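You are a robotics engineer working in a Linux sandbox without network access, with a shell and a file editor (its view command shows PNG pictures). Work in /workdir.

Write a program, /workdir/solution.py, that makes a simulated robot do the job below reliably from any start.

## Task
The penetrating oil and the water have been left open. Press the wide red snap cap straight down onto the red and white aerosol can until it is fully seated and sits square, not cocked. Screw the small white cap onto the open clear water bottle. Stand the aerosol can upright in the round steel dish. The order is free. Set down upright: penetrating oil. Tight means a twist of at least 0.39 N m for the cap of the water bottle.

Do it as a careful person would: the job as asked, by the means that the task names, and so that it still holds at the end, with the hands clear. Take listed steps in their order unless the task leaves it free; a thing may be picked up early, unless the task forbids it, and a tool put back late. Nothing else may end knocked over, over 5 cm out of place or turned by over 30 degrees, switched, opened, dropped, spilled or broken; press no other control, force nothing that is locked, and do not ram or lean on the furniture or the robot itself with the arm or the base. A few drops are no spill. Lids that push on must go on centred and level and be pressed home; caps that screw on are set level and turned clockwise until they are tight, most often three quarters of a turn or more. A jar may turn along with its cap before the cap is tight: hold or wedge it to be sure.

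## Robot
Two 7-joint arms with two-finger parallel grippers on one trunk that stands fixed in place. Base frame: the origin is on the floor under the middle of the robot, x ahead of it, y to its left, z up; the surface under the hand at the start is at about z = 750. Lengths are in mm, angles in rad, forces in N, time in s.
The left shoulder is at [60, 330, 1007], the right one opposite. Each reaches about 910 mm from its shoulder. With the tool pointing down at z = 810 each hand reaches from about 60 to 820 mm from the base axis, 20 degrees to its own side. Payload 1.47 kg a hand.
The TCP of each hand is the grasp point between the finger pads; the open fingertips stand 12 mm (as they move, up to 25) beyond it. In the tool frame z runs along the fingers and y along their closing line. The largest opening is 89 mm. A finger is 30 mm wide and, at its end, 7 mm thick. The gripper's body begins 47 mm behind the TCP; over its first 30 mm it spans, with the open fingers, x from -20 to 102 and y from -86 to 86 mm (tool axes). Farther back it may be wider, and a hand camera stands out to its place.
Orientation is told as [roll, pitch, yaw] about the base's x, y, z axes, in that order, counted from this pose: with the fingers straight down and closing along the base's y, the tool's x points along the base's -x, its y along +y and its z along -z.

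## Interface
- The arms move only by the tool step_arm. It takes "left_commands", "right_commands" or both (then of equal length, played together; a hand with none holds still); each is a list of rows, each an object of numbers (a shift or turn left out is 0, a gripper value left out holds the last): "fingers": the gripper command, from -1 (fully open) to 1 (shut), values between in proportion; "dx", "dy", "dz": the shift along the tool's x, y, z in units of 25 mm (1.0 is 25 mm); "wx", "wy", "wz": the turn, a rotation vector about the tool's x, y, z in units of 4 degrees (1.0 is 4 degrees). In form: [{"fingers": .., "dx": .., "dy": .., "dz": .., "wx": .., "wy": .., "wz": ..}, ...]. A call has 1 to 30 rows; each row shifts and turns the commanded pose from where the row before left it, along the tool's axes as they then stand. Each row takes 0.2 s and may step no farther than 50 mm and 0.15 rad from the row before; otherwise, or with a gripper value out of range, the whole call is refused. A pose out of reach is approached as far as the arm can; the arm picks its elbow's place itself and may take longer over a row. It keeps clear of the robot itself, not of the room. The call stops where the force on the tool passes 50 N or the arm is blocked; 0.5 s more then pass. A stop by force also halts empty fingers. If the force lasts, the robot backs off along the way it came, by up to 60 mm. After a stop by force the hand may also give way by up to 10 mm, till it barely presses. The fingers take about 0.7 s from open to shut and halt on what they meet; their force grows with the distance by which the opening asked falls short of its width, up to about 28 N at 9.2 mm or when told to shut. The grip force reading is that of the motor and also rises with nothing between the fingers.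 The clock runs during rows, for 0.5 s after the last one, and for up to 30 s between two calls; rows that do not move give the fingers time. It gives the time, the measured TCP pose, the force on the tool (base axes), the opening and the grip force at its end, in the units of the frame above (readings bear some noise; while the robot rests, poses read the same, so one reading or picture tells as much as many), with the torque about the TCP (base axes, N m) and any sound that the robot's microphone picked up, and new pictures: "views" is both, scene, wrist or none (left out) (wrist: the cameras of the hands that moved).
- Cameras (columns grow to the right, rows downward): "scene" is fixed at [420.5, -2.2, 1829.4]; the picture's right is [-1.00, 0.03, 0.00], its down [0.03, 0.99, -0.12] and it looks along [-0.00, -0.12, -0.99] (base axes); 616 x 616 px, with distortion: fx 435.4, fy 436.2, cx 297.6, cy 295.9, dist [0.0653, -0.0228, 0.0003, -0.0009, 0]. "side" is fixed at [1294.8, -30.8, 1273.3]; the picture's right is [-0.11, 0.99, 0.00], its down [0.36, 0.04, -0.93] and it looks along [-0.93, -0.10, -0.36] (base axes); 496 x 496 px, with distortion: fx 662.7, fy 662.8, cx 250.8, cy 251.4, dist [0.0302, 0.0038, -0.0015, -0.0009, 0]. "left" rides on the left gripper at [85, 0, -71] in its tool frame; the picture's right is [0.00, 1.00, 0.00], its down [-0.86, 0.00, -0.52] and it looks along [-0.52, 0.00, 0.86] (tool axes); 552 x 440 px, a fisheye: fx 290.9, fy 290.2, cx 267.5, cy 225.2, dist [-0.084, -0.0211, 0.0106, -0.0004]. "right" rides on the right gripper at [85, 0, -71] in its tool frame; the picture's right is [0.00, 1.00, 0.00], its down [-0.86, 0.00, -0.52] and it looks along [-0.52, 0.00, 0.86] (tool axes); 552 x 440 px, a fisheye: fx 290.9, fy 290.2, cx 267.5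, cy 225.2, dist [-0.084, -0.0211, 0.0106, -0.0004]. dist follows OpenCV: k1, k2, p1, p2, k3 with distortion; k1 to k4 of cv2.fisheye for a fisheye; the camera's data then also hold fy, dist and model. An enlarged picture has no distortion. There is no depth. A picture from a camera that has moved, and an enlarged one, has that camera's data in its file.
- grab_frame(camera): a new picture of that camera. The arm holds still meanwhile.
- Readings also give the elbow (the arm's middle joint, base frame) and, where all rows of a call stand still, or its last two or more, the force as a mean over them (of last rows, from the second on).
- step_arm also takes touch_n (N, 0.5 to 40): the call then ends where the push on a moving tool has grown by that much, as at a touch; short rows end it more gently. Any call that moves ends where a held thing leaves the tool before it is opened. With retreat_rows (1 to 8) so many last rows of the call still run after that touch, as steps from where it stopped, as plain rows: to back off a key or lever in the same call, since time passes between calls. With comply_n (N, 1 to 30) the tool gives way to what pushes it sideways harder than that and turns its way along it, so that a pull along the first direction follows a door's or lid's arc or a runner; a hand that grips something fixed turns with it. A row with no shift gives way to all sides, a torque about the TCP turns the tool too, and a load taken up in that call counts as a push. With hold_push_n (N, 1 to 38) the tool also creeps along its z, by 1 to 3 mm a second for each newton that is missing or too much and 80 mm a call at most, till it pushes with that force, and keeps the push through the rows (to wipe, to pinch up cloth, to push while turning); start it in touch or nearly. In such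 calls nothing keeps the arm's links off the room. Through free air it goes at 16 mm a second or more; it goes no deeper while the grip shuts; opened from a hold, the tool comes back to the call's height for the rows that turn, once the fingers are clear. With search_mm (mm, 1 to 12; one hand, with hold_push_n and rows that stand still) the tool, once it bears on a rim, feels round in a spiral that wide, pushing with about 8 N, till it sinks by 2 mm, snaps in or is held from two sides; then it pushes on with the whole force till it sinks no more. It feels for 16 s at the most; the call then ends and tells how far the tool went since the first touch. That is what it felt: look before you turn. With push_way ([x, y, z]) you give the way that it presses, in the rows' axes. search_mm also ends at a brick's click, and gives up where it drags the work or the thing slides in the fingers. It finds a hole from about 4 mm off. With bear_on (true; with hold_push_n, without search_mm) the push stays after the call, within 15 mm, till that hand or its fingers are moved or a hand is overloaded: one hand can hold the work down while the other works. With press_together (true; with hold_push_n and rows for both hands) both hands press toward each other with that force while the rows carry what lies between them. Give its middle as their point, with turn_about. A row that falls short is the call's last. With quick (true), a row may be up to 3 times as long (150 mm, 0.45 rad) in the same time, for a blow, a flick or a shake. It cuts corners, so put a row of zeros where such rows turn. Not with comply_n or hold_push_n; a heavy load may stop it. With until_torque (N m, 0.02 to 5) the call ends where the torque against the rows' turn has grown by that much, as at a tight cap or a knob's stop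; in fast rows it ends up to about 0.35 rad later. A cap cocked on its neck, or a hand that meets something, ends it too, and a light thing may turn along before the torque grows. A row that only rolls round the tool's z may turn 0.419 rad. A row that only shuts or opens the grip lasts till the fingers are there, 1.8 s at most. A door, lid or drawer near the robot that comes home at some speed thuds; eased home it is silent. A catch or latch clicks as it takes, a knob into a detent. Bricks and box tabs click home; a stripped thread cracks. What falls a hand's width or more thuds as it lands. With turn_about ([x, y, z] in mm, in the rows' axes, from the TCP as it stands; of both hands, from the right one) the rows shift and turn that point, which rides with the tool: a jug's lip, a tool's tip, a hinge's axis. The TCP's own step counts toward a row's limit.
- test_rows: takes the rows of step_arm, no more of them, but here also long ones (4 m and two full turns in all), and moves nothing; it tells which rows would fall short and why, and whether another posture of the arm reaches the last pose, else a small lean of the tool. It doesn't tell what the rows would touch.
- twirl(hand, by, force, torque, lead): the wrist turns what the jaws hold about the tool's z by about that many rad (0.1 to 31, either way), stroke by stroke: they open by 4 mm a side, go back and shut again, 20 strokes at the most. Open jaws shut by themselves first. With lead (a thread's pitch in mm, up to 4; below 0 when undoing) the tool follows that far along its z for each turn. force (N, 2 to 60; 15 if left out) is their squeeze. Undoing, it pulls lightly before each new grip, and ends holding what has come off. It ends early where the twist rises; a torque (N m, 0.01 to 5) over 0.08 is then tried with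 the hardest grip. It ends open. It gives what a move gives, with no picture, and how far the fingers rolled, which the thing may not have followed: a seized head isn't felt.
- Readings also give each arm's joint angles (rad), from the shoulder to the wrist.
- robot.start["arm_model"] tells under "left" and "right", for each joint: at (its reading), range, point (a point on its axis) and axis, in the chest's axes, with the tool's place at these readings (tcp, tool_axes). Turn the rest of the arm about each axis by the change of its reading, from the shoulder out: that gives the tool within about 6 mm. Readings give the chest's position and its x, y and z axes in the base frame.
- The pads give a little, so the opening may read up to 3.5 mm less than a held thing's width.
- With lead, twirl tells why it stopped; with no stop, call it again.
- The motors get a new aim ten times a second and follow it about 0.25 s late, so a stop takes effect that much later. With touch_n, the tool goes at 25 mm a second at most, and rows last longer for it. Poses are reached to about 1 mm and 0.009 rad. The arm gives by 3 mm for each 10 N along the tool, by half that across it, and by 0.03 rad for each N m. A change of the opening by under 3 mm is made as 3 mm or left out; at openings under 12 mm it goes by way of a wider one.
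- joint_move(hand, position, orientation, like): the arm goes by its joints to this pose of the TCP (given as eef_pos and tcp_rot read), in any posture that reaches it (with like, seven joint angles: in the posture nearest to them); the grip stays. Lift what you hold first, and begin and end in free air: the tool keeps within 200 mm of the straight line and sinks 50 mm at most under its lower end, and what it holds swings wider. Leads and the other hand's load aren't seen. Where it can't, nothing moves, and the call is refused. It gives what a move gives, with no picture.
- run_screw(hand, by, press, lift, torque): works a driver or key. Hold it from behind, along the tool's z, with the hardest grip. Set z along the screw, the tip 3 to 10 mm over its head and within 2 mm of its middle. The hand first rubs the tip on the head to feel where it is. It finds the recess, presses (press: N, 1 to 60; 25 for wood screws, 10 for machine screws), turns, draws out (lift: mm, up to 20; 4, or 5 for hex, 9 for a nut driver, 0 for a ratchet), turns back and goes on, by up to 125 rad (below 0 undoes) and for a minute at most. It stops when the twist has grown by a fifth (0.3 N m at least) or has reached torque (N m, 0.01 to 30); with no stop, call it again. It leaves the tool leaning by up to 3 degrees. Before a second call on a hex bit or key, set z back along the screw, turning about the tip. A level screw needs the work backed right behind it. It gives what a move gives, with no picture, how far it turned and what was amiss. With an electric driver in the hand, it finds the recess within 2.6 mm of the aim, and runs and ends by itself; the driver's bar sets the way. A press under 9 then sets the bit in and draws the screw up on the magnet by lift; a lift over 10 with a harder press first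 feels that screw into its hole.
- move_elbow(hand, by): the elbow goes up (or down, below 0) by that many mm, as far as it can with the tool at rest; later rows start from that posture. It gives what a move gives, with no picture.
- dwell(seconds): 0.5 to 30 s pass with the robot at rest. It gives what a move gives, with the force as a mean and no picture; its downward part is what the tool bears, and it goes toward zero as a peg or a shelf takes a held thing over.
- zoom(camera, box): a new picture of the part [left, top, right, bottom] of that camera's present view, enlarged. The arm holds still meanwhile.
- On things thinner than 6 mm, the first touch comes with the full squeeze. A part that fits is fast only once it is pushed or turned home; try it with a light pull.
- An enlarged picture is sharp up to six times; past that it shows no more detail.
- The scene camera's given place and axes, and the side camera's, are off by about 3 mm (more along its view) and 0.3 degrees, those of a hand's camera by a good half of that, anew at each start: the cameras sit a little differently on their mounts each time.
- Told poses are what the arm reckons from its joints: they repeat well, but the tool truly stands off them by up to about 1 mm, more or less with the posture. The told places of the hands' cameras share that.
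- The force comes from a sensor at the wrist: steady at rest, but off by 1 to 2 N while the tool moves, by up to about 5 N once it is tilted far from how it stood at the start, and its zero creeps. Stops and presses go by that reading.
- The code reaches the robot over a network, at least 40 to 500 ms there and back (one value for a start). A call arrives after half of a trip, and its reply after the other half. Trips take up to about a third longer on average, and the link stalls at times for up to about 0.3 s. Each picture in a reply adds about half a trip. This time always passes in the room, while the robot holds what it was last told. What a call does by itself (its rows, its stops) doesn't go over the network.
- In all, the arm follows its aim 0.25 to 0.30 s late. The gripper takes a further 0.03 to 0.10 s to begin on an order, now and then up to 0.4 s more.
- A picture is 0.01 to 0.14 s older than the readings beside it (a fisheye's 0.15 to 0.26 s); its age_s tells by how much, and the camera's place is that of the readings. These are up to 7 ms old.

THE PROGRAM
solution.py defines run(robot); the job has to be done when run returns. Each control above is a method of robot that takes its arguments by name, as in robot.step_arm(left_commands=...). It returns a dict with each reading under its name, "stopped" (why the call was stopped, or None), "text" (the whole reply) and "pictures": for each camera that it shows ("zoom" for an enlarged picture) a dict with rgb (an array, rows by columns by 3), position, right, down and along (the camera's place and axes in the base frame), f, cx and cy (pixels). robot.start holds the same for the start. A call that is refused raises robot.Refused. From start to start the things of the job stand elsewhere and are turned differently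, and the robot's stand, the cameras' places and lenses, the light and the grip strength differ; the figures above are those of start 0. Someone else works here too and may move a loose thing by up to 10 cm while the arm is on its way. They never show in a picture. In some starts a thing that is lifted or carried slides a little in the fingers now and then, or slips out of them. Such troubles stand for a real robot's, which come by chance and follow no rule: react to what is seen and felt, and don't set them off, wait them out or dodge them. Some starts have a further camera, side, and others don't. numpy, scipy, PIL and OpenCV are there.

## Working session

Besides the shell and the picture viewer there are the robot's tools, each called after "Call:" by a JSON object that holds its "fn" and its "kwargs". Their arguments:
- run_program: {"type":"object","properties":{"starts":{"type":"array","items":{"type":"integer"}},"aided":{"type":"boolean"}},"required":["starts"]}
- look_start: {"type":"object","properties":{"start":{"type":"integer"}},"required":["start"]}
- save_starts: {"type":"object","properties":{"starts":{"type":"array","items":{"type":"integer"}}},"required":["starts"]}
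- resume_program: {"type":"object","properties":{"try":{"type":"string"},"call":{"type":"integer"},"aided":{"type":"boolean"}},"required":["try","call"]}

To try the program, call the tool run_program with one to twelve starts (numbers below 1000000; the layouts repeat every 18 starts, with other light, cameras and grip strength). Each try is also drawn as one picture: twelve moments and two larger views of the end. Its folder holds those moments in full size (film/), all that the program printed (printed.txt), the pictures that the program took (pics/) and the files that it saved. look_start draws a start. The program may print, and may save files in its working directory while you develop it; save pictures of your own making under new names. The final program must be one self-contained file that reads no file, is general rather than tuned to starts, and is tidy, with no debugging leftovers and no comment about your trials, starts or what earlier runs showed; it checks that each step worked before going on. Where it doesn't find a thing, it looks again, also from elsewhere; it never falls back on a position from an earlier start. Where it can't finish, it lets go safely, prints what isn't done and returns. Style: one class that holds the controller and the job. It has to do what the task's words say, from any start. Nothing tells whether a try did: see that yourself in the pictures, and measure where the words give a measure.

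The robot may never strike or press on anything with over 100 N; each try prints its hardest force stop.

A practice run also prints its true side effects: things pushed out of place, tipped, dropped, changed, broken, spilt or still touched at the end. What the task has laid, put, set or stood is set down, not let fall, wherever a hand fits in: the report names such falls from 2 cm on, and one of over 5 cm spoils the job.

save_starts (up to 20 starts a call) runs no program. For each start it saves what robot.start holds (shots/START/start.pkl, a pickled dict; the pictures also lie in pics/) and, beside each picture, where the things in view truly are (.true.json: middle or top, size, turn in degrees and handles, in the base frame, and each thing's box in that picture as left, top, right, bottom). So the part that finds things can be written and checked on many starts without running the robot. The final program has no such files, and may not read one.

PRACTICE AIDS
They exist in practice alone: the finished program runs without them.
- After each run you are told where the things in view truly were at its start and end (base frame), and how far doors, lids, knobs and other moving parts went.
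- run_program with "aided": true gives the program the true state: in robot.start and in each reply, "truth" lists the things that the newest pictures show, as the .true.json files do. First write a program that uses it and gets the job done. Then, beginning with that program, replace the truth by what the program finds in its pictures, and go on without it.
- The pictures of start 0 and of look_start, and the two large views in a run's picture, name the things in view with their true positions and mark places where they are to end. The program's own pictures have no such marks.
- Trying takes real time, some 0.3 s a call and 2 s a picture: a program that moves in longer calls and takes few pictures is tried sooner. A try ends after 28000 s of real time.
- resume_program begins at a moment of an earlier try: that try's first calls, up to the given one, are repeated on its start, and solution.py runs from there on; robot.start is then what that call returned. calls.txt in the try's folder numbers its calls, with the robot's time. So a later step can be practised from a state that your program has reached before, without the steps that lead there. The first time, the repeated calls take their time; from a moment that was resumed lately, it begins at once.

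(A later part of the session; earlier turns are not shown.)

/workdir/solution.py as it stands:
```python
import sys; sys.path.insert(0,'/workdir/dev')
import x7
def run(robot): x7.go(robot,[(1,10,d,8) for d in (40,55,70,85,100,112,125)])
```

```bash
cd /workdir; sed -n 520,900p dev/job.py
```

```text
    def pose(self, hand, near=0.0):
        """The commanded pose, with its heading within half a turn of the given one."""
        place, frame = self.aim[hand]
        heading = np.arctan2(frame[0, 1], -frame[1, 1])
        heading = near + (heading - near + np.pi) % (2 * np.pi) - np.pi
        return np.r_[place, heading, np.arctan2(frame[2, 0], -frame[2, 2])]

    def force(self, hand):
        """The force on the tool."""
        return np.array(self.now[hand + '_ft_force'])

    def note(self, reply):
        """Keep a reply's readings; tell why the call was stopped, if it was."""
        self.now = reply
        self.snapped |= 'snap' in str(reply.get('heard'))
        return reply['stopped']

    def step(self, hand, rows, **options):
        stopped = self.note(self.robot.step_arm(**{hand + '_commands': rows}, **options))
        if stopped:
            self.aim[hand] = self.tool(hand)
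        if stopped and ('left the tool' in stopped or not options):
            raise RuntimeError(f'the {hand} hand was {stopped}')
        return bool(stopped)

    def move(self, hand, *poses, step=40.0, turn=0.12, rest=0, **options):
        """Go through the poses in straight lines; with options, tell whether they stopped the hand."""
        path = self.between(np.vstack([self.pose(hand, poses[0][3]), *poses]), step, turn)[1:]
        aims = [self.aim[hand]] + list(zip(path[:, :3], self.frame(path)))
        rows = []
        for (place, frame), (next_place, next_frame) in zip(aims, aims[1:]):
            twist = Rotation.from_matrix(frame.T @ next_frame).as_rotvec(degrees=True)
            values = np.r_[(next_place - place) @ frame / 25, twist / 4]
            rows.append(dict(zip(('dx', 'dy', 'dz', 'wx', 'wy', 'wz'), values.tolist())))
        rows += [{}] * rest
        for first in range(0, len(rows), 30):
            if self.step(hand, rows[first:first + 30], **options):
                return True
        self.aim[hand] = aims[-1]
        place, frame = self.tool(hand)
        give = 2 * abs(self.force(hand)[2])
        if np.linalg.norm(place - aims[-1][0]) > 10 + give or abs(frame - aims[-1][1]).max() > 0.15:
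            self.aim[hand] = self.tool(hand)
            raise RuntimeError(f'the {hand} hand fell short of its aim')
        return False

    def creep(self, hand, *poses):
        """Go through the poses slowly, where nothing should be touched."""
        if self.move(hand, *poses, step=15, touch_n=6):
            raise RuntimeError(f'the {hand} hand touched something on its way')

    def lower(self, hand, pose, margin):
        """Come down from a margin over the pose till the hand bears on something; tell how high over the pose."""
        self.move(hand, pose + margin * RISE)
        if not self.move(hand, pose - 12 * RISE, step=3, touch_n=3.5):
            raise RuntimeError(f'the {hand} hand found nothing to bear on')
        return self.tool(hand)[0][2] - pose[2]

    def fingers(self, hand, width):
        self.step(hand, [{'fingers': float(np.clip(1 - 2 * width / OPEN, -1, 1))}])

    def check_grip(self, hand, name):
        width = self.now[hand + '_width'] - 2 * self.size(name)[0]
        if not (-8.5 if name.endswith('can') else -13) < width < 3:
            raise RuntimeError(f'the {hand} hand does not hold the {name}')

    def grip(self, hand, name):
        """Grip with the full force; the fingers stay wide of the can's nozzle even if the can slips."""
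        self.fingers(hand, 54 if name.endswith('can') else 0)
        self.check_grip(hand, name)

    def travel(self, hand, posture, pose=None):
        """Go by the joints to a posture, round whatever is in the way."""
        arm, start = self.arms[hand], self.joints(hand)
        if np.abs(posture - start).max() > 0.02:
            vias = (start + posture) / 2 + self.random.normal(size=(160, 7)) * np.linspace(0, 0.7, 160)[:, None]
            vias = np.vstack([np.clip(vias, arm.low + 0.2, arm.high - 0.2), self.parked(hand)])
            parts = np.linspace(0, 1, 17)[1:, None]
            flat = np.hstack([start + parts * (vias - start)[:, None],
                              vias[:, None] + parts * (posture - vias)[:, None]]).reshape(-1, 7)
            state = self.forward(hand, flat)
            tool = self.placed(self.hand_balls(OPEN), state.tcp, state.frame)
            strain = self.posture_cost(hand, flat, self.other_arm(hand), False).reshape(len(vias), -1)
            strain[:, :2] = np.minimum(strain[:, :2], 30)
            room = self.room_cost(tool, easy=90) + self.ramp((tool[..., 2] - tool[..., 3]).min(1) - TABLE, 230, 60)
            totals = (4 * (strain + room.reshape(strain.shape)).mean(1)
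                      + np.linalg.norm(vias - start, axis=1) + np.linalg.norm(posture - vias, axis=1))
            if np.isinf(totals.min()):
                raise RuntimeError(f'the {hand} arm has no clear way')
            via = vias[totals.argmin()]
            for first, last in ((start, via), (via, posture)):
                count = int(np.abs(last - first).max() / 0.9) + 1
                for knot in np.linspace(first, last, count + 1)[1:]:
                    self.jump(hand, knot)
        if pose is not None:
            self.move(hand, pose, rest=1)

    def jump(self, hand, posture):
        state = self.forward(hand, posture[None])
        place, frame = state.tcp[0], state.frame[0]
        angles = Rotation.from_matrix(frame @ TOOL_DOWN).as_euler('xyz')
        stopped = self.note(self.robot.joint_move(hand=hand, position=place.tolist(), orientation=angles.tolist(),
                                                  like=posture.tolist()))
        self.aim[hand] = self.tool(hand)
        if stopped:
            raise RuntimeError(f'the {hand} arm was {stopped}')

    def parked(self, hand):
        """A posture high at the arm's own side, out of the scene camera's sight of the table."""
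        shoulder = self.arms[hand].shoulder
        side = np.sign(shoulder[1])
        pose = np.r_[shoulder + (250, 190 * side, 130), 0.65 * side, 0]
        return self.inverse(hand, pose[None], np.array([[0, 0, 0, 1.5, 0, 1.5, 0.0]]), 30)[0][0]

    def withdraw(self, hand):
        """Open a hand, lift it straight up till it is over everything near it, and park it."""
        if self.now[hand + '_width'] < OPEN - 3:
            self.fingers(hand, OPEN)
        pose, balls = self.pose(hand), self.placed(self.hand_balls(OPEN), *self.tool(hand))
        tops = [top for x, y, _, top in self.posts(())[1:] if np.hypot(x - pose[0], y - pose[1]) < 220]
        height = max([TABLE + 150] + tops) + 30 - (balls[:, 2] - balls[:, 3]).min()
        if height > 5:
            self.attempt(self.move, hand, pose + min(height, 40) * RISE, step=10)
            self.attempt(self.move, hand, pose + height * RISE, step=30)
        self.travel(hand, self.parked(hand))

    def clear_hands(self):
        """Put back any load and withdraw the hands, first the one whose wrist is higher."""
        if self.load:
            self.attempt(self.put_back)
        first, second = sorted(HANDS, key=lambda hand: -self.forward(hand, self.joints(hand)[None]).points[0, 5, 2])
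        cleared = self.attempt(self.withdraw, first)
        self.withdraw(second)
        if not cleared:
            self.withdraw(first)

    # ------------------------------------------------------------------ carrying

    def follow(self, hand, name):
        """Look at a thing from the hand; the change that poses planned for it need.

        A small miss at the first look after a survey is the scene camera's own error, so it goes for all things.
        """
        known, found = self.things[name], self.inspect(hand, name)
        miss = found.centre - known.centre
        if np.linalg.norm(miss) < 35 and not self.anchored:
            self.scene_error, self.anchored = self.scene_error - miss, True
            for thing in self.things.values():
                thing.centre = thing.centre + miss
        if np.linalg.norm(miss) > 25:
            raise RuntimeError(f'the {name} has been moved')
        self.things[name] = found
        return np.r_[miss, np.cross(known.axis, found.axis)[2], 0]

    def fetch(self, plan):
        """Take the plan's thing and bring it beside its goal."""
        hand, name = plan.hand, plan.name
        self.fingers(hand, self.opening(name))
        self.travel(hand, plan.postures[0], plan.path[0])
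        self.creep(hand, plan.path[1])
        plan.path[:5] += self.follow(hand, name)
        self.move(hand, plan.path[1], rest=1)
        self.creep(hand, plan.path[2])
        self.grip(hand, name)
        plan.thing, self.load = self.things.pop(name), plan
        self.move(hand, *plan.path[3:6], **GENTLY)
        self.check_grip(hand, name)

    def put_back(self):
        """Set a thing that is still in the hand down where it was taken."""
        plan, self.load = self.load, None
        self.check_grip(plan.hand, plan.name)
        reached = 3 + np.linalg.norm(plan.path[3:7, :3] - self.tool(plan.hand)[0], axis=1).argmin()
        pose = self.pose(plan.hand, plan.path[reached, 3])
        pose[2] = max(pose[2], plan.path[reached, 2])
        self.move(plan.hand, pose, *plan.path[reached:2:-1], **GENTLY)
        self.lower(plan.hand, plan.path[2], plan.path[3, 2] - plan.path[2, 2])
        self.things[plan.name] = plan.thing

    def stand(self, name, foot):
        self.things[name] = SimpleNamespace(centre=foot + self.size(name)[1] / 2 * UP, axis=UP)

    def set_down(self, name, foot):
        """Note that the load now stands on a foot, as the named thing."""
        self.load = None
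        self.stand(name, foot)

    def carried(self, plan, place, frame):
        """Where the plan's thing is for a place and axes of the tool, if it has not slid in the fingers."""
        turn = frame @ self.frame(plan.path[2]).T
        return SimpleNamespace(centre=place + turn @ (plan.thing.centre - plan.path[2, :3]),
                               axis=turn @ plan.thing.axis)

    def held_pose(self, plan, foot):
        """The tool pose that stands the held thing on a foot, from where the hand camera sees it held."""
        place, frame = self.tool(plan.hand)
        held = self.inspect_held(plan.hand, plan.name, self.carried(plan, place, frame))
        offset = (held.centre - held.axis * self.size(plan.name)[1] / 2 - place) @ frame
        return np.r_[foot - self.frame(plan.path[7]) @ offset, plan.path[7, 3:]]

    def set_onto(self, plan, support):
        """Carry a thing onto its support, looking at both before and at the thing after; it stays in the hand."""
        hand, (off, high) = plan.hand, PLAY[support]
        self.fetch(plan)
        if support == 'bottle':
            self.things[support] = self.inspect_neck(hand)
        else:
            self.follow(hand, support)
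        seat, rim = self.foot(support) + SEATS[support] * UP, self.size(support)[1] - SEATS[support]
        for _ in range(3):
            goal = self.held_pose(plan, seat)
            over = goal + (rim + 15) * RISE
            self.move(hand, self.pose(hand, goal[3]) * (1 - RISE) + over * RISE, over)
            self.check_grip(hand, plan.name)
            if self.lower(hand, goal, rim + 6) > high and support == 'bottle':
                self.feel_for_neck(hand)
            self.check_grip(hand, plan.name)
            self.look(hand)
            miss = self.tool(hand)[0] - self.held_pose(plan, seat)[:3]
            if np.hypot(*miss[:2]) < off and miss[2] < high:
                return
            self.move(hand, self.pose(hand, goal[3]) * (1 - RISE) + over * RISE, step=10)
            self.check_grip(hand, plan.name)
            self.look(hand)
        raise RuntimeError(f'the {plan.name} does not go onto the {support}')

    def carry(self, plan):
        """Carry a thing to a bare spot, if there is a plan for it; tell how high over the spot it came to rest."""
        if not plan:
            raise RuntimeError('no way is open for the next step')
        self.fetch(plan)
        height = self.lower(plan.hand, plan.path[7], plan.path[6, 2] - plan.path[7, 2])
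        self.check_grip(plan.hand, plan.name)
        self.load, self.things[plan.name] = None, self.carried(plan, *self.tool(plan.hand))
        return height

    def bring_near(self, name, other, distance):
        """Set an upright thing on a bare spot in easy reach, about a distance from another thing."""
        return self.carry(self.plan_shift(name, lambda spots: self.reach_cost(spots)
                                          + np.abs(self.far(spots, other) - distance) / 20))

    # ------------------------------------------------------------------ the can

    def press(self, hand):
        """Push straight down, ever harder, till the lid has snapped home or the fingers slide on it; then ease off."""
        touch, idle = self.tool(hand)[0], self.force(hand)
        for _ in range(18):
            home, drift, push = self.snapped, self.tool(hand)[0] - touch, self.force(hand) - idle
            deeper = self.pose(hand) + np.r_[0.25 * push[:2] - 0.5 * drift[:2], -2.5, 0, 0]
            if push[2] > LID_PRESS or drift[2] < -11 or self.move(hand, deeper, rest=2, touch_n=15) or home:
                break
        self.move(hand, np.r_[self.tool(hand)[0] + UP, self.pose(hand)[3:]], rest=2)

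    def press_with_fingertips(self, hand):
        """Let go of the lid on the can and, if it stays square, press its middle with the shut fingers."""
        self.fingers(hand, OPEN)
        pose = self.pose(hand) + 72 * RISE
        self.move(hand, pose, rest=1)
        found = self.inspect(hand, 'capped can')
        if self.far(found.centre, 'capped can') > 9:
            raise RuntimeError('the lid sits cocked on the can')
        self.fingers(hand, 0)
        fingertip = np.array([-14 if pose[4] > 0.05 else 14 if pose[4] < -0.05 else 0, 0, self.fingertip(0)])
        pose[:3] = found.centre + self.size('capped can')[1] / 2 * UP - self.frame(pose) @ fingertip
        if abs(self.lower(hand, pose, 12)) < 8:
            self.press(hand)
        self.move(hand, pose + 25 * RISE, step=8)

    def close_can(self):
        """One step toward a can with its lid pressed home."""
        self.need('can', 'lid')
        if self.base('lid') == 'can':
            # A lid that is home after all takes the can along, and so comes to rest high over the table.
            self.snapped = self.bring_near('lid', 'can', 170) > SEATS['can'] / 2
            return
        for name in ('can', 'lid'):
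            if not self.upright(name):
                self.carry(self.plan_stand_up(name))
                return
        plan = self.plan_onto('lid', 'can', 85, False)
        if not plan:
            self.bring_near(*self.random.permutation(('can', 'lid')).tolist(), 170)
            return
        self.snapped = False
        self.set_onto(plan, 'can')
        self.set_down('capped can', self.foot('can'))
        del self.things['can']
        self.press(plan.hand)
        if not self.snapped:
            self.press_with_fingertips(plan.hand)
        if not self.snapped:
            raise RuntimeError('the lid has not snapped home')

    def can_in_dish(self):
        return ('capped can' in self.things and 'dish' in self.things and self.upright('capped can')
                and self.far(self.things['capped can'].centre, 'dish') < 28)

    def stand_can(self):
        """One step toward the capped can upright in the dish."""
        self.need('dish')
        if not self.upright('capped can'):
            self.carry(self.plan_stand_up('capped can'))
            return
        near = self.far(self.things['capped can'].centre, 'dish') < 260
        plan = near and self.plan_onto('capped can', 'dish', 115, True)
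        if not plan:
            self.bring_near('capped can', 'dish', 100)
            return
        self.set_onto(plan, 'dish')
        self.set_down('capped can', self.foot('dish') + SEATS['dish'] * UP)

    # ------------------------------------------------------------------ the bottle

    def hold_bottle(self, name, plan):
        """Take hold of the bottle from the side while the other hand watches it from above."""
        turner, holder = plan.watch.hand, plan.hold.hand
        entry, ready, grasp = plan.hold.path
        self.travel(holder, plan.hold.postures[0], entry)
        self.creep(holder, ready)
        self.travel(turner, plan.watch.postures[0], plan.watch.path[0])
        change = self.follow(turner, name)
        self.move(holder, ready + change)
        self.creep(holder, grasp + change)
        self.grip(holder, name)
        if plan.carry:
            plan.carry.path = plan.carry.path + change
        else:
            self.follow(turner, name)

    def feel_for_neck(self, hand):
        """Push on the cap that bears on the neck's rim, feel round unless it sinks, and ease off."""
        rim, idle = self.tool(hand)[0][2], self.force(hand)
        self.step(hand, [{}] * 12, hold_push_n=CAP_PUSH)
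        if self.tool(hand)[0][2] > rim - 4:
            self.step(hand, [{}] * 3, hold_push_n=CAP_PUSH, search_mm=5)
        for _ in range(6):
            self.aim[hand], push = self.tool(hand), self.force(hand) - idle
            if np.linalg.norm(push) < 2.5:
                break
            self.move(hand, self.pose(hand) + np.r_[push / STIFFNESS, 0, 0], rest=2)

    def twist(self, hand):
        """The torque with which the hand turns clockwise."""
        return self.now[hand + '_moment'][2]

    def stroke(self, hand, middle, angle):
        """Grip the cap anew and turn it clockwise by up to an angle; the greatest torque that it stood."""
        height = max(207.5 - THREAD_PITCH * self.turned / (2 * np.pi), 204.5)
        start = np.r_[self.foot('capped bottle') + height * UP, middle + angle / 2, 0]
        self.fingers(hand, 48)
        self.move(hand, start, rest=3)
        idle, torque = self.twist(hand), 0.0
        self.grip(hand, 'cap')
        stopped = self.move(hand, start - angle * (SPIN + THREAD_PITCH / (2 * np.pi) * RISE), turn=0.08,
                            until_torque=0.35 if angle > 0 else 1.0)
        self.turned += start[3] - self.pose(hand, middle)[3]
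        for _ in range(14 if stopped and angle > 0 else 0):
            self.move(hand, self.pose(hand) - 0.025 * SPIN, rest=3)
            torque = max(torque, self.twist(hand) - idle)
            if torque > TIGHT:
                break
        self.fingers(hand, 48)
        return torque

    def screw_cap(self, hand):
        """Turn the cap stroke by stroke till it is tight; one that binds early is cocked, and is backed off."""
        state = self.forward(hand, self.joints(hand)[None])
        middle = self.pose(hand)[3] + self.joints(hand)[6] * (state.lines[0, 6] @ state.frame[0, :, 2])
        self.fingers(hand, 48)
        self.move(hand, self.pose(hand) * (1 - SPIN) + middle * SPIN)
        for _ in range(8):
            if self.stroke(hand, middle, 2.8) > TIGHT_ENOUGH:
                self.tight = self.turned > 2.0
                if self.tight:
                    return
                self.stroke(hand, middle, -self.turned - 0.8)
                self.turned = 0.0
        raise RuntimeError('the cap does not get tight')

    def close_bottle(self):
```

```bash
cd /workdir; sed -n 900,1280p dev/job.py
```

```text
    def close_bottle(self):
        """One step toward a bottle with its cap screwed tight."""
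        name = 'capped bottle' if 'capped bottle' in self.things else 'bottle'
        if name == 'bottle':
            self.need('bottle', 'cap')
            if not self.upright('cap'):
                self.carry(self.plan_stand_up('cap'))
                return
        plan = self.cheapest(self.plan_hold(name, *hands) for hands in (HANDS, HANDS[::-1]))
        if not plan:
            if not self.can_in_dish():
                raise RuntimeError('there is no room yet to hold the bottle')
            self.bring_near(name, name, 40)
            return
        if name == 'bottle' and not plan.carry:
            self.bring_near('cap', 'bottle', 190)
            return
        self.hold_bottle(name, plan)
        if plan.carry:
            self.turned, self.tight = 0.0, False
            self.set_onto(plan.carry, 'bottle')
            self.set_down('capped bottle', self.foot('bottle'))
            del self.things['bottle']
        self.screw_cap(plan.watch.hand)

    # ------------------------------------------------------------------ the job

    def attempt(self, action, *arguments, **options):
        """Do something that may go wrong; tell whether it went well."""
        try:
            action(*arguments, **options)
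        except (RuntimeError, self.robot.Refused) as trouble:
            print(trouble)
            return False
        return True

    def take_stock(self):
        self.clear_hands()
        self.survey()

    def undone(self):
        """The steps that are needed next, each with what is lacking."""
        steps = {}
        if not (self.tight and 'capped bottle' in self.things):
            steps[self.close_bottle] = 'the water bottle is not screwed shut'
        if 'capped can' not in self.things:
            steps[self.close_can] = 'the lid is not pressed home on the can, and the can is not in the dish'
        elif not self.can_in_dish():
            steps[self.stand_can] = 'the can does not stand in the dish'
        return steps

    def run(self):
        """Take the needed step that has failed least, till none is left."""
        failures = dict.fromkeys((self.close_bottle, self.close_can, self.stand_can), 0)
        for rounds_left in range(ROUNDS, -1, -1):
            if self.attempt(self.take_stock):
                steps = [step for step in self.undone() if failures[step] < FAILURES]
                if not steps or not rounds_left:
                    break
                step = min(steps, key=failures.get)
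                failures[step] += not self.attempt(step)
        for lack in self.undone().values():
            print('Not done:', lack)

    # ------------------------------------------------------------------ seeing

    @staticmethod
    def project(picture, points):
        """Pixel places of points."""
        axes = np.array([picture['right'], picture['down'], picture['along']], np.float32)
        local = (points - np.asarray(picture['position'])).astype(np.float32) @ axes.T
        off = np.hypot(local[..., 0], local[..., 1]) + 1e-6
        bend = list(picture.get('dist', (0, 0)))
        if picture.get('model') == 'fisheye':
            slope = np.arctan2(off, local[..., 2])
        else:
            slope, bend = off / np.maximum(local[..., 2], off / 1.5), bend[:2]
        scale = slope * np.polyval(np.float32([*bend[::-1], 1]), slope ** 2) / off
        focus = np.float32([picture['f'], picture.get('fy', picture['f'])])
        return local[..., :2] * scale[..., None] * focus + np.float32([picture['cx'], picture['cy']])

    @staticmethod
    def colours(picture, blur):
        """Logarithmic colours, whose differences depend neither on the light nor on the colour cast."""
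        return np.log(cv2.GaussianBlur(picture['rgb'].astype(np.float32), (0, 0), blur) + 10)

    @staticmethod
    def sample(image, pixels):
        """The image at rows of pixel places; NaN outside it."""
        return cv2.remap(image, pixels.astype(np.float32), None, cv2.INTER_LINEAR, borderValue=(np.nan,) * 3)

    @staticmethod
    def outline(eye, bases, axes, length, radii):
        """Points in order round the outlines of steep cones as an eye sees them: far arc, side, near arc, side."""
        sight, radius = eye - bases, np.mean(radii)
        level = np.sum(sight * axes, 1, keepdims=True)
        toward = sight - level * axes + 1e-6
        distance = np.linalg.norm(toward, axis=1, keepdims=True)
        toward /= distance
        graze = np.arccos(np.minimum(radius / distance, 1))
        near = np.where(level > length / 2, length, 0.0)
        far = np.where(distance > radius, length - near, near)
        last = np.where(np.abs(level - length / 2) > length / 2, 2 * np.pi - graze, -graze)
        corners = np.array([(-graze, far), (graze, far), (graze, near), (last, near), (last, far)])
        side = 5 if length > 2 * radius else 2
        parts = [np.arange(count) / count for count in (10, side, 16, side)]
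        angle, height = np.concatenate([first + (second - first) * part
                                        for first, second, part in zip(corners, corners[1:], parts)], -1)[..., None]
        spokes = np.cos(angle) * toward[:, None] + np.sin(angle) * np.cross(axes, toward)[:, None]
        return bases[:, None] + height * axes[:, None] + np.interp(height, (0, length), radii) * spokes

    def contrast(self, picture, colours, points, cue, depth, gap):
        """How well, up to 1, the colours change across each outline as the cue says, from a gap outside it."""
        pixels = self.project(picture, points)
        along = np.gradient(pixels, axis=1)
        lengths = np.linalg.norm(along, axis=2) + 1e-6
        outward = along[..., ::-1] * np.float32((1, -1)) / lengths[..., None]
        outward *= np.sign(np.sum(outward * (pixels - pixels.mean(1, keepdims=True)), (1, 2)) * depth)[:, None, None]
        outward *= picture['f'] / np.linalg.norm(points - picture['position'], axis=2, keepdims=True)
        outside, total = self.sample(colours, pixels + gap * outward), 0
        for inset in (min(gap, abs(depth)), abs(depth)):
            change = self.sample(colours, pixels - inset * outward) - outside
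            strength = change @ np.float32(cue) if np.ndim(cue) else cue * np.linalg.norm(change, axis=2)
            total += np.sum(np.nan_to_num(np.tanh(strength)) * lengths, 1) / lengths.sum(1) / 2
        return total

    def softened(self, picture, centre, gap):
        """The picture's colours, blurred to suit a gap at a place."""
        return self.colours(picture, max(0.4 * gap * picture['f'] / np.linalg.norm(centre - picture['position']), 0.6))

    def fit(self, picture, judge, thing, freedoms, stages, stiffness=0.0):
        """Move a thing along its freedoms (changes of centre and axis) to its best score; stages are (gap, reach)."""
        best = np.zeros(len(freedoms))
        for gap, reach in stages:
            colours = self.softened(picture, thing.centre, gap)
            for span, count in ((reach, 2 * int(np.ceil(reach / gap)) + 1), (0.6 * gap, 5)):
                grid = np.meshgrid(*[np.linspace(-span, span, count)] * len(freedoms))
                moves = best + np.stack(grid, -1).reshape(-1, len(freedoms))
                centres, axes = np.split(np.r_[thing.centre, thing.axis] + moves @ freedoms, 2, 1)
                axes = axes / np.linalg.norm(axes, axis=1, keepdims=True)
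                scores = judge(colours, centres, axes, gap)
                peak = np.argmax(scores - stiffness * np.linalg.norm(moves, axis=1))
                best = moves[peak]
        return SimpleNamespace(centre=centres[peak], axis=axes[peak], score=scores[peak])

    def judge(self, picture, name, looks, shape=np.eye(3)):
        """A function that scores poses of a thing, squeezed to a shape, by its looks in the picture."""
        def match(colours, centres, axes, gap):
            total = 0
            for low, high, *radii, cue, depth, weight in looks:
                bases = centres + axes * (low - self.size(name)[1] / 2)
                points = self.outline(picture['position'], bases, axes, high - low, radii) - centres[:, None]
                total += weight * self.contrast(picture, colours, centres[:, None] + points @ shape, cue, depth, gap)
            return total / sum(look[-1] for look in looks)
        return match

    def calibrate(self, hand, picture):
        """Find from the outlines of the open fingers how far the hand camera sits off its told place."""
        place, frame = self.tool(hand)
        finger = np.vstack([np.linspace(first, last, int(np.linalg.norm(last - first) / 4) + 2, endpoint=False)
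                            for first, last in zip(FINGER, FINGER[1:])])

        def match(colours, centres, _, gap):
            return np.mean([self.contrast(picture, colours, centres[:, None] + finger * (1, side, 1) @ frame.T,
                                          DARK, gap, gap) for side in (-1, 1)], 0)

        found = self.fit(picture, match, SimpleNamespace(centre=place, axis=UP), np.eye(6)[:3], ((2, 8), (0.7, 2)))
        if found.score > self.mounts[hand].score:
            self.mounts[hand] = SimpleNamespace(centre=(found.centre - place) @ frame, score=found.score)

    def corrected(self, camera, picture):
        error = self.tool(camera)[1] @ self.mounts[camera].centre if camera in HANDS else self.scene_error
        return dict(picture, position=picture['position'] - error)

    def look(self, camera):
        """A new picture, with the camera where it truly is."""
        picture = self.robot.grab_frame(camera=camera)['pictures'][camera]
        if camera in HANDS and self.now[camera + '_width'] > OPEN - 1:
            self.calibrate(camera, picture)
        self.pictures[camera] = self.corrected(camera, picture)
        return self.pictures[camera]

    def zoom(self, camera, point, reach):
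        """The part of the camera's last view that lies within a reach of a point, enlarged."""
        picture = self.pictures[camera]
        corner = np.array(picture['rgb'].shape[1::-1]) - 1
        half = min(reach * picture['f'] / np.linalg.norm(point - picture['position']), corner.min() / 2)
        middle = np.clip(self.project(picture, point), half, corner - half)
        box = np.r_[middle - half, middle + half].round().tolist()
        return self.corrected(camera, self.robot.zoom(camera=camera, box=box)['pictures']['zoom'])

    def settle(self, picture, name, thing, reach=6):
        """Fit a thing that stands or lies on the table to the picture."""
        freedoms = np.eye(6)[:2]
        if abs(thing.axis[2]) < 0.7:
            freedoms = np.vstack([freedoms, np.r_[0, 0, 0, np.cross(UP, thing.axis) * 2 / self.size(name)[1]]])
        return self.fit(picture, self.judge(picture, name, LOOKS[name]), thing, freedoms, ((3, reach), (1.2, 2.4)))

    def scan(self, picture, name, feet, axes, gap, count):
        """The likeliest few poses of a thing that rests on one of the places with one of the axes."""
        places = feet + UP * self.rest_height(name, axes[0])
        pixels = self.project(picture, places)
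        places = places[((pixels > 0) & (pixels < picture['rgb'].shape[1::-1])).all(1)]
        if not len(places):
            return []
        match, colours = self.judge(picture, name, LOOKS[name]), self.softened(picture, places.mean(0), gap)
        parts = np.array_split(places, len(places) // 4000 + 1)
        scores = np.array([np.concatenate([match(colours, part, np.tile(axis, (len(part), 1)), gap) for part in parts])
                           for axis in axes])
        found, best = [], scores.max(0)
        for _ in range(count):
            peak = best.argmax()
            found.append(self.settle(picture, name, SimpleNamespace(centre=places[peak],
                                                                    axis=axes[scores[:, peak].argmax()])))
            best[np.linalg.norm(places - places[peak], axis=1) < 25] = -1
        return sorted(found, key=lambda thing: -thing.score)

    def around(self, name, thing, reach):
        """Places within a reach of where a thing rests."""
        grid = np.stack(np.mgrid[-reach:reach + 1:4, -reach:reach + 1:4, 0:1], -1).reshape(-1, 3)
        return thing.centre - UP * self.rest_height(name, thing.axis) + grid

    def ground(self, spacing):
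        """Places on the table or on the dish's floor where a thing may rest."""
        feet = np.stack(np.mgrid[230:1020:spacing, -520:520:spacing, TABLE:TABLE + 1], -1).reshape(-1, 3)
        if 'dish' in self.things:
            feet[np.hypot(*(feet - self.things['dish'].centre)[:, :2].T) < 60, 2] += SEATS['dish']
        return feet

    def reversed(self, picture, name, thing):
        """Whether a cap or lid points the other way: upside down, it shows a lit rim round a dark hollow."""
        if abs(thing.axis[2]) < 0.7:
            return name in self.earlier and thing.axis @ self.earlier[name].axis < 0
        radius, height = self.size(name)
        spokes = self.bearing(np.arange(24) * np.pi / 12)
        rings = np.multiply.outer(radius * np.r_[0.6, 0.85:1.06:0.02], spokes)
        pixels = self.project(picture, thing.centre + height / 2 * UP + rings)
        red = self.sample(self.colours(picture, 1.0), pixels)[..., 0]
        return np.median(np.nan_to_num(red[1:].max(0) - red[0])) > 0.3

    def find(self, camera, name, leans=(), seat=0.0):
        """The best match for a thing anywhere in the camera's last view, checked in an enlarged picture.

        The thing stands upright, or leans any way by one of the angles, on a seat that high over the table.
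        """
        radius, height = self.size(name)
        gap = radius / 4 if leans else 4.0
        axes = [np.cos(lean) * UP + np.sin(lean) * way for lean in leans
                for way in self.bearing(np.linspace(0, 2 * np.pi, int(20 * np.sin(lean)) + 1, endpoint=False))] or [UP]
        best = SimpleNamespace(score=0.0)
        for guess in self.scan(self.pictures[camera], name, self.ground(gap) + seat * UP, axes, gap, 5)[:3]:
            if guess.score > max(0.5 * SEEN[name], best.score - 0.25):
                picture = self.zoom(camera, guess.centre, radius + height / 2 + 25)
                for found in self.scan(picture, name, self.around(name, guess, 8), axes, 3.0, 1):
                    if name in ('cap', 'lid') and not seat and self.reversed(picture, name, found):
                        found.axis = -found.axis
                    best = max(best, found, key=lambda thing: thing.score)
        best.name = name
        return best

    def spot(self, camera, *names):
        """Note the one of these things that the camera's last view shows best, if it shows any."""
        def margin(thing):
            expected = {'capped can': self.snapped, 'capped bottle': self.tight}.get(thing.name, False)
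            return thing.score - SEEN[thing.name] + 0.08 * expected

        found = [self.find(camera, name) for name in names]
        if max(map(margin, found)) < 0.12:
            found += [self.find(camera, name, (np.pi / 2,)) for name in names if name in TUMBLES]
            if names == ('lid',):
                found.append(self.find(camera, 'lid', (0, 0.25, 0.5), SEATS['can']))
        best = max(found, key=margin)
        if margin(best) > 0:
            self.things[best.name] = best

    def lacks(self, *names):
        return not any(name in self.things for name in names)

    def spot_all(self, camera):
        """Note what the camera shows of the things not found yet; tell whether all are found now."""
        self.look(camera)
        if self.lacks('dish'):
            self.spot(camera, 'dish')
        if self.lacks('cap', 'capped bottle'):
            self.spot(camera, 'cap', 'capped bottle')
        if self.lacks('bottle', 'capped bottle'):
            self.spot(camera, 'bottle')
        if self.lacks('lid', 'capped can'):
            self.spot(camera, *(('lid', 'capped can') if self.snapped else ('lid',)))
        if self.base('lid') == 'can':
            dome = self.things['lid'].centre - DOME_TO_LID * self.things['lid'].axis
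            self.stand('can', np.r_[dome[:2], TABLE])
        self.snapped &= self.lacks('lid')
        if self.lacks('can') and not self.snapped:
            self.spot(camera, 'can')
        return not any(self.lacks(name, whole) for name, whole in PARTS.items())

    def survey(self):
        """Find the things from the scene camera, and what that does not show from the hands."""
        self.things, self.earlier, self.anchored = {}, self.things, False
        complete = self.spot_all('scene')
        if self.things:
            self.map_clutter(self.pictures['scene'])
        for hand in HANDS:
            if not complete:
                shoulder = self.arms[hand].shoulder
                pose = np.r_[470, 0.3 * shoulder[1], TABLE + 370, -np.sign(shoulder[1]) * 2.6, 0]
                plan = self.choose(hand, np.tile(pose, (8, 1, 1)), np.zeros(8))
                if plan:
                    self.travel(hand, plan.postures[0], pose)
                    complete = self.spot_all(hand)
                    self.travel(hand, self.parked(hand))

    def inspect(self, hand, name):
        """Where the hand camera sees a thing that should be near its last known place."""
        known, picture = self.things[name], self.look(hand)
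        found = self.scan(picture, name, self.around(name, known, 60), [known.axis], 4.0, 3)
        if not found or found[0].score < 0.8 * SEEN[name]:
            raise RuntimeError(f'the {name} is not where it was')
        return found[0]

    def inspect_neck(self, hand):
        """Where exactly the neck is of the bottle that the other hand holds."""
        self.look(hand)
        picture = self.zoom(hand, self.foot('bottle') + SEATS['bottle'] * UP, 45)
        return self.fit(picture, self.judge(picture, 'bottle', HELD_LOOKS['bottle']), self.things['bottle'],
                        np.eye(6)[:2], ((1.2, 10), (0.5, 1)), 0.003)

    def inspect_held(self, hand, name, guess):
        """Where a held thing is, which may have slid between the pads."""
        frame, gap = self.tool(hand)[1], 0.8 if name == 'cap' else 2.0
        picture = self.zoom(hand, guess.centre, 42) if name == 'cap' else self.pictures[hand]
        squeeze = max(1 - self.now[hand + '_width'] / (2 * self.size(name)[0]), 0)
        match = self.judge(picture, name, HELD_LOOKS[name], np.eye(3) - squeeze * np.outer(frame[:, 1], frame[:, 1]))
        freedoms = np.c_[frame.T[[0, 2, 1]], np.zeros((3, 3))]
        rough = self.fit(picture, match, guess, freedoms[:2], ((gap, 10 + 5 * gap),), 0.004)
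        return self.fit(picture, match, rough, freedoms, ((0.6 * gap, 1.8 * gap),), 0.006)

    def rings(self, name, thing, margin):
        """Points round a thing's foot and top, a margin outside it."""
        radius, height = self.size(name)
        side = np.cross(thing.axis, UP) if abs(thing.axis[2]) < 0.9 else np.array([1.0, 0, 0])
        ring = self.bearing(np.arange(12) * np.pi / 6)[:, :2] @ [side, np.cross(thing.axis, side)]
        return np.vstack([thing.centre + ring * (radius + margin) + thing.axis * end * (height / 2 + margin)
                          for end in (-1, 1)])

    def map_clutter(self, picture):
        """Map how far each place on the table is from anything that is neither bare wood nor a thing of the job."""
        colours = self.colours(picture, 1.0)
        known = np.zeros(colours.shape[:2], np.uint8)
        for name, thing in self.things.items():
            outline = cv2.convexHull(self.project(picture, self.rings(name, thing, 14)))
            cv2.fillConvexPoly(known, outline.astype(np.int32), 1)
        pixels = self.project(picture, TABLE_GRID)
        table = self.sample(colours, pixels)
        warmth = table[..., :1] - table[..., 1:]
        grey = (warmth < np.nanpercentile(warmth, 70, axis=(0, 1)) - (0.3, 0.5)).all(-1)
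        edges = cv2.morphologyEx(np.nan_to_num(table), cv2.MORPH_GRADIENT, np.ones((3, 3))).max(2) > 0.7
        clutter = grey | edges | np.isnan(table[..., 0])
        clutter &= ~(self.sample(known.astype(np.float32), pixels) > 0.5)
        clutter &= TABLE_GRID[..., 0] > min(thing.centre[0] for thing in self.things.values()) - 20
        clutter = ndimage.binary_opening(clutter, np.ones((2, 2)))
        self.clearing = ndimage.distance_transform_edt(~clutter) * CELL

    def free_room(self, x, y):
        """How far these places are from clutter."""
        if self.clearing is None:
            return np.full(np.shape(x), 300.0)
        rows = np.clip((x - TABLE_GRID[0, 0, 0]) / CELL + 0.5, 0, TABLE_GRID.shape[0] - 1).astype(int)
        columns = np.clip((y - TABLE_GRID[0, 0, 1]) / CELL + 0.5, 0, TABLE_GRID.shape[1] - 1).astype(int)
        return self.clearing[rows, columns]


def run(robot):
    Job(robot).run()
```

```bash
cd /workdir; cp dev/job.py solution.py; cp dev/job.py dev/job_v6.py; python3 -c "import ast;ast.parse(open('solution.py').read())"; grep -n "import\|open(" solution.py
```

```text
9:from types import SimpleNamespace
11:import cv2
12:import numpy as np
13:from scipy import ndimage
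14:from scipy.spatial.transform import Rotation
```

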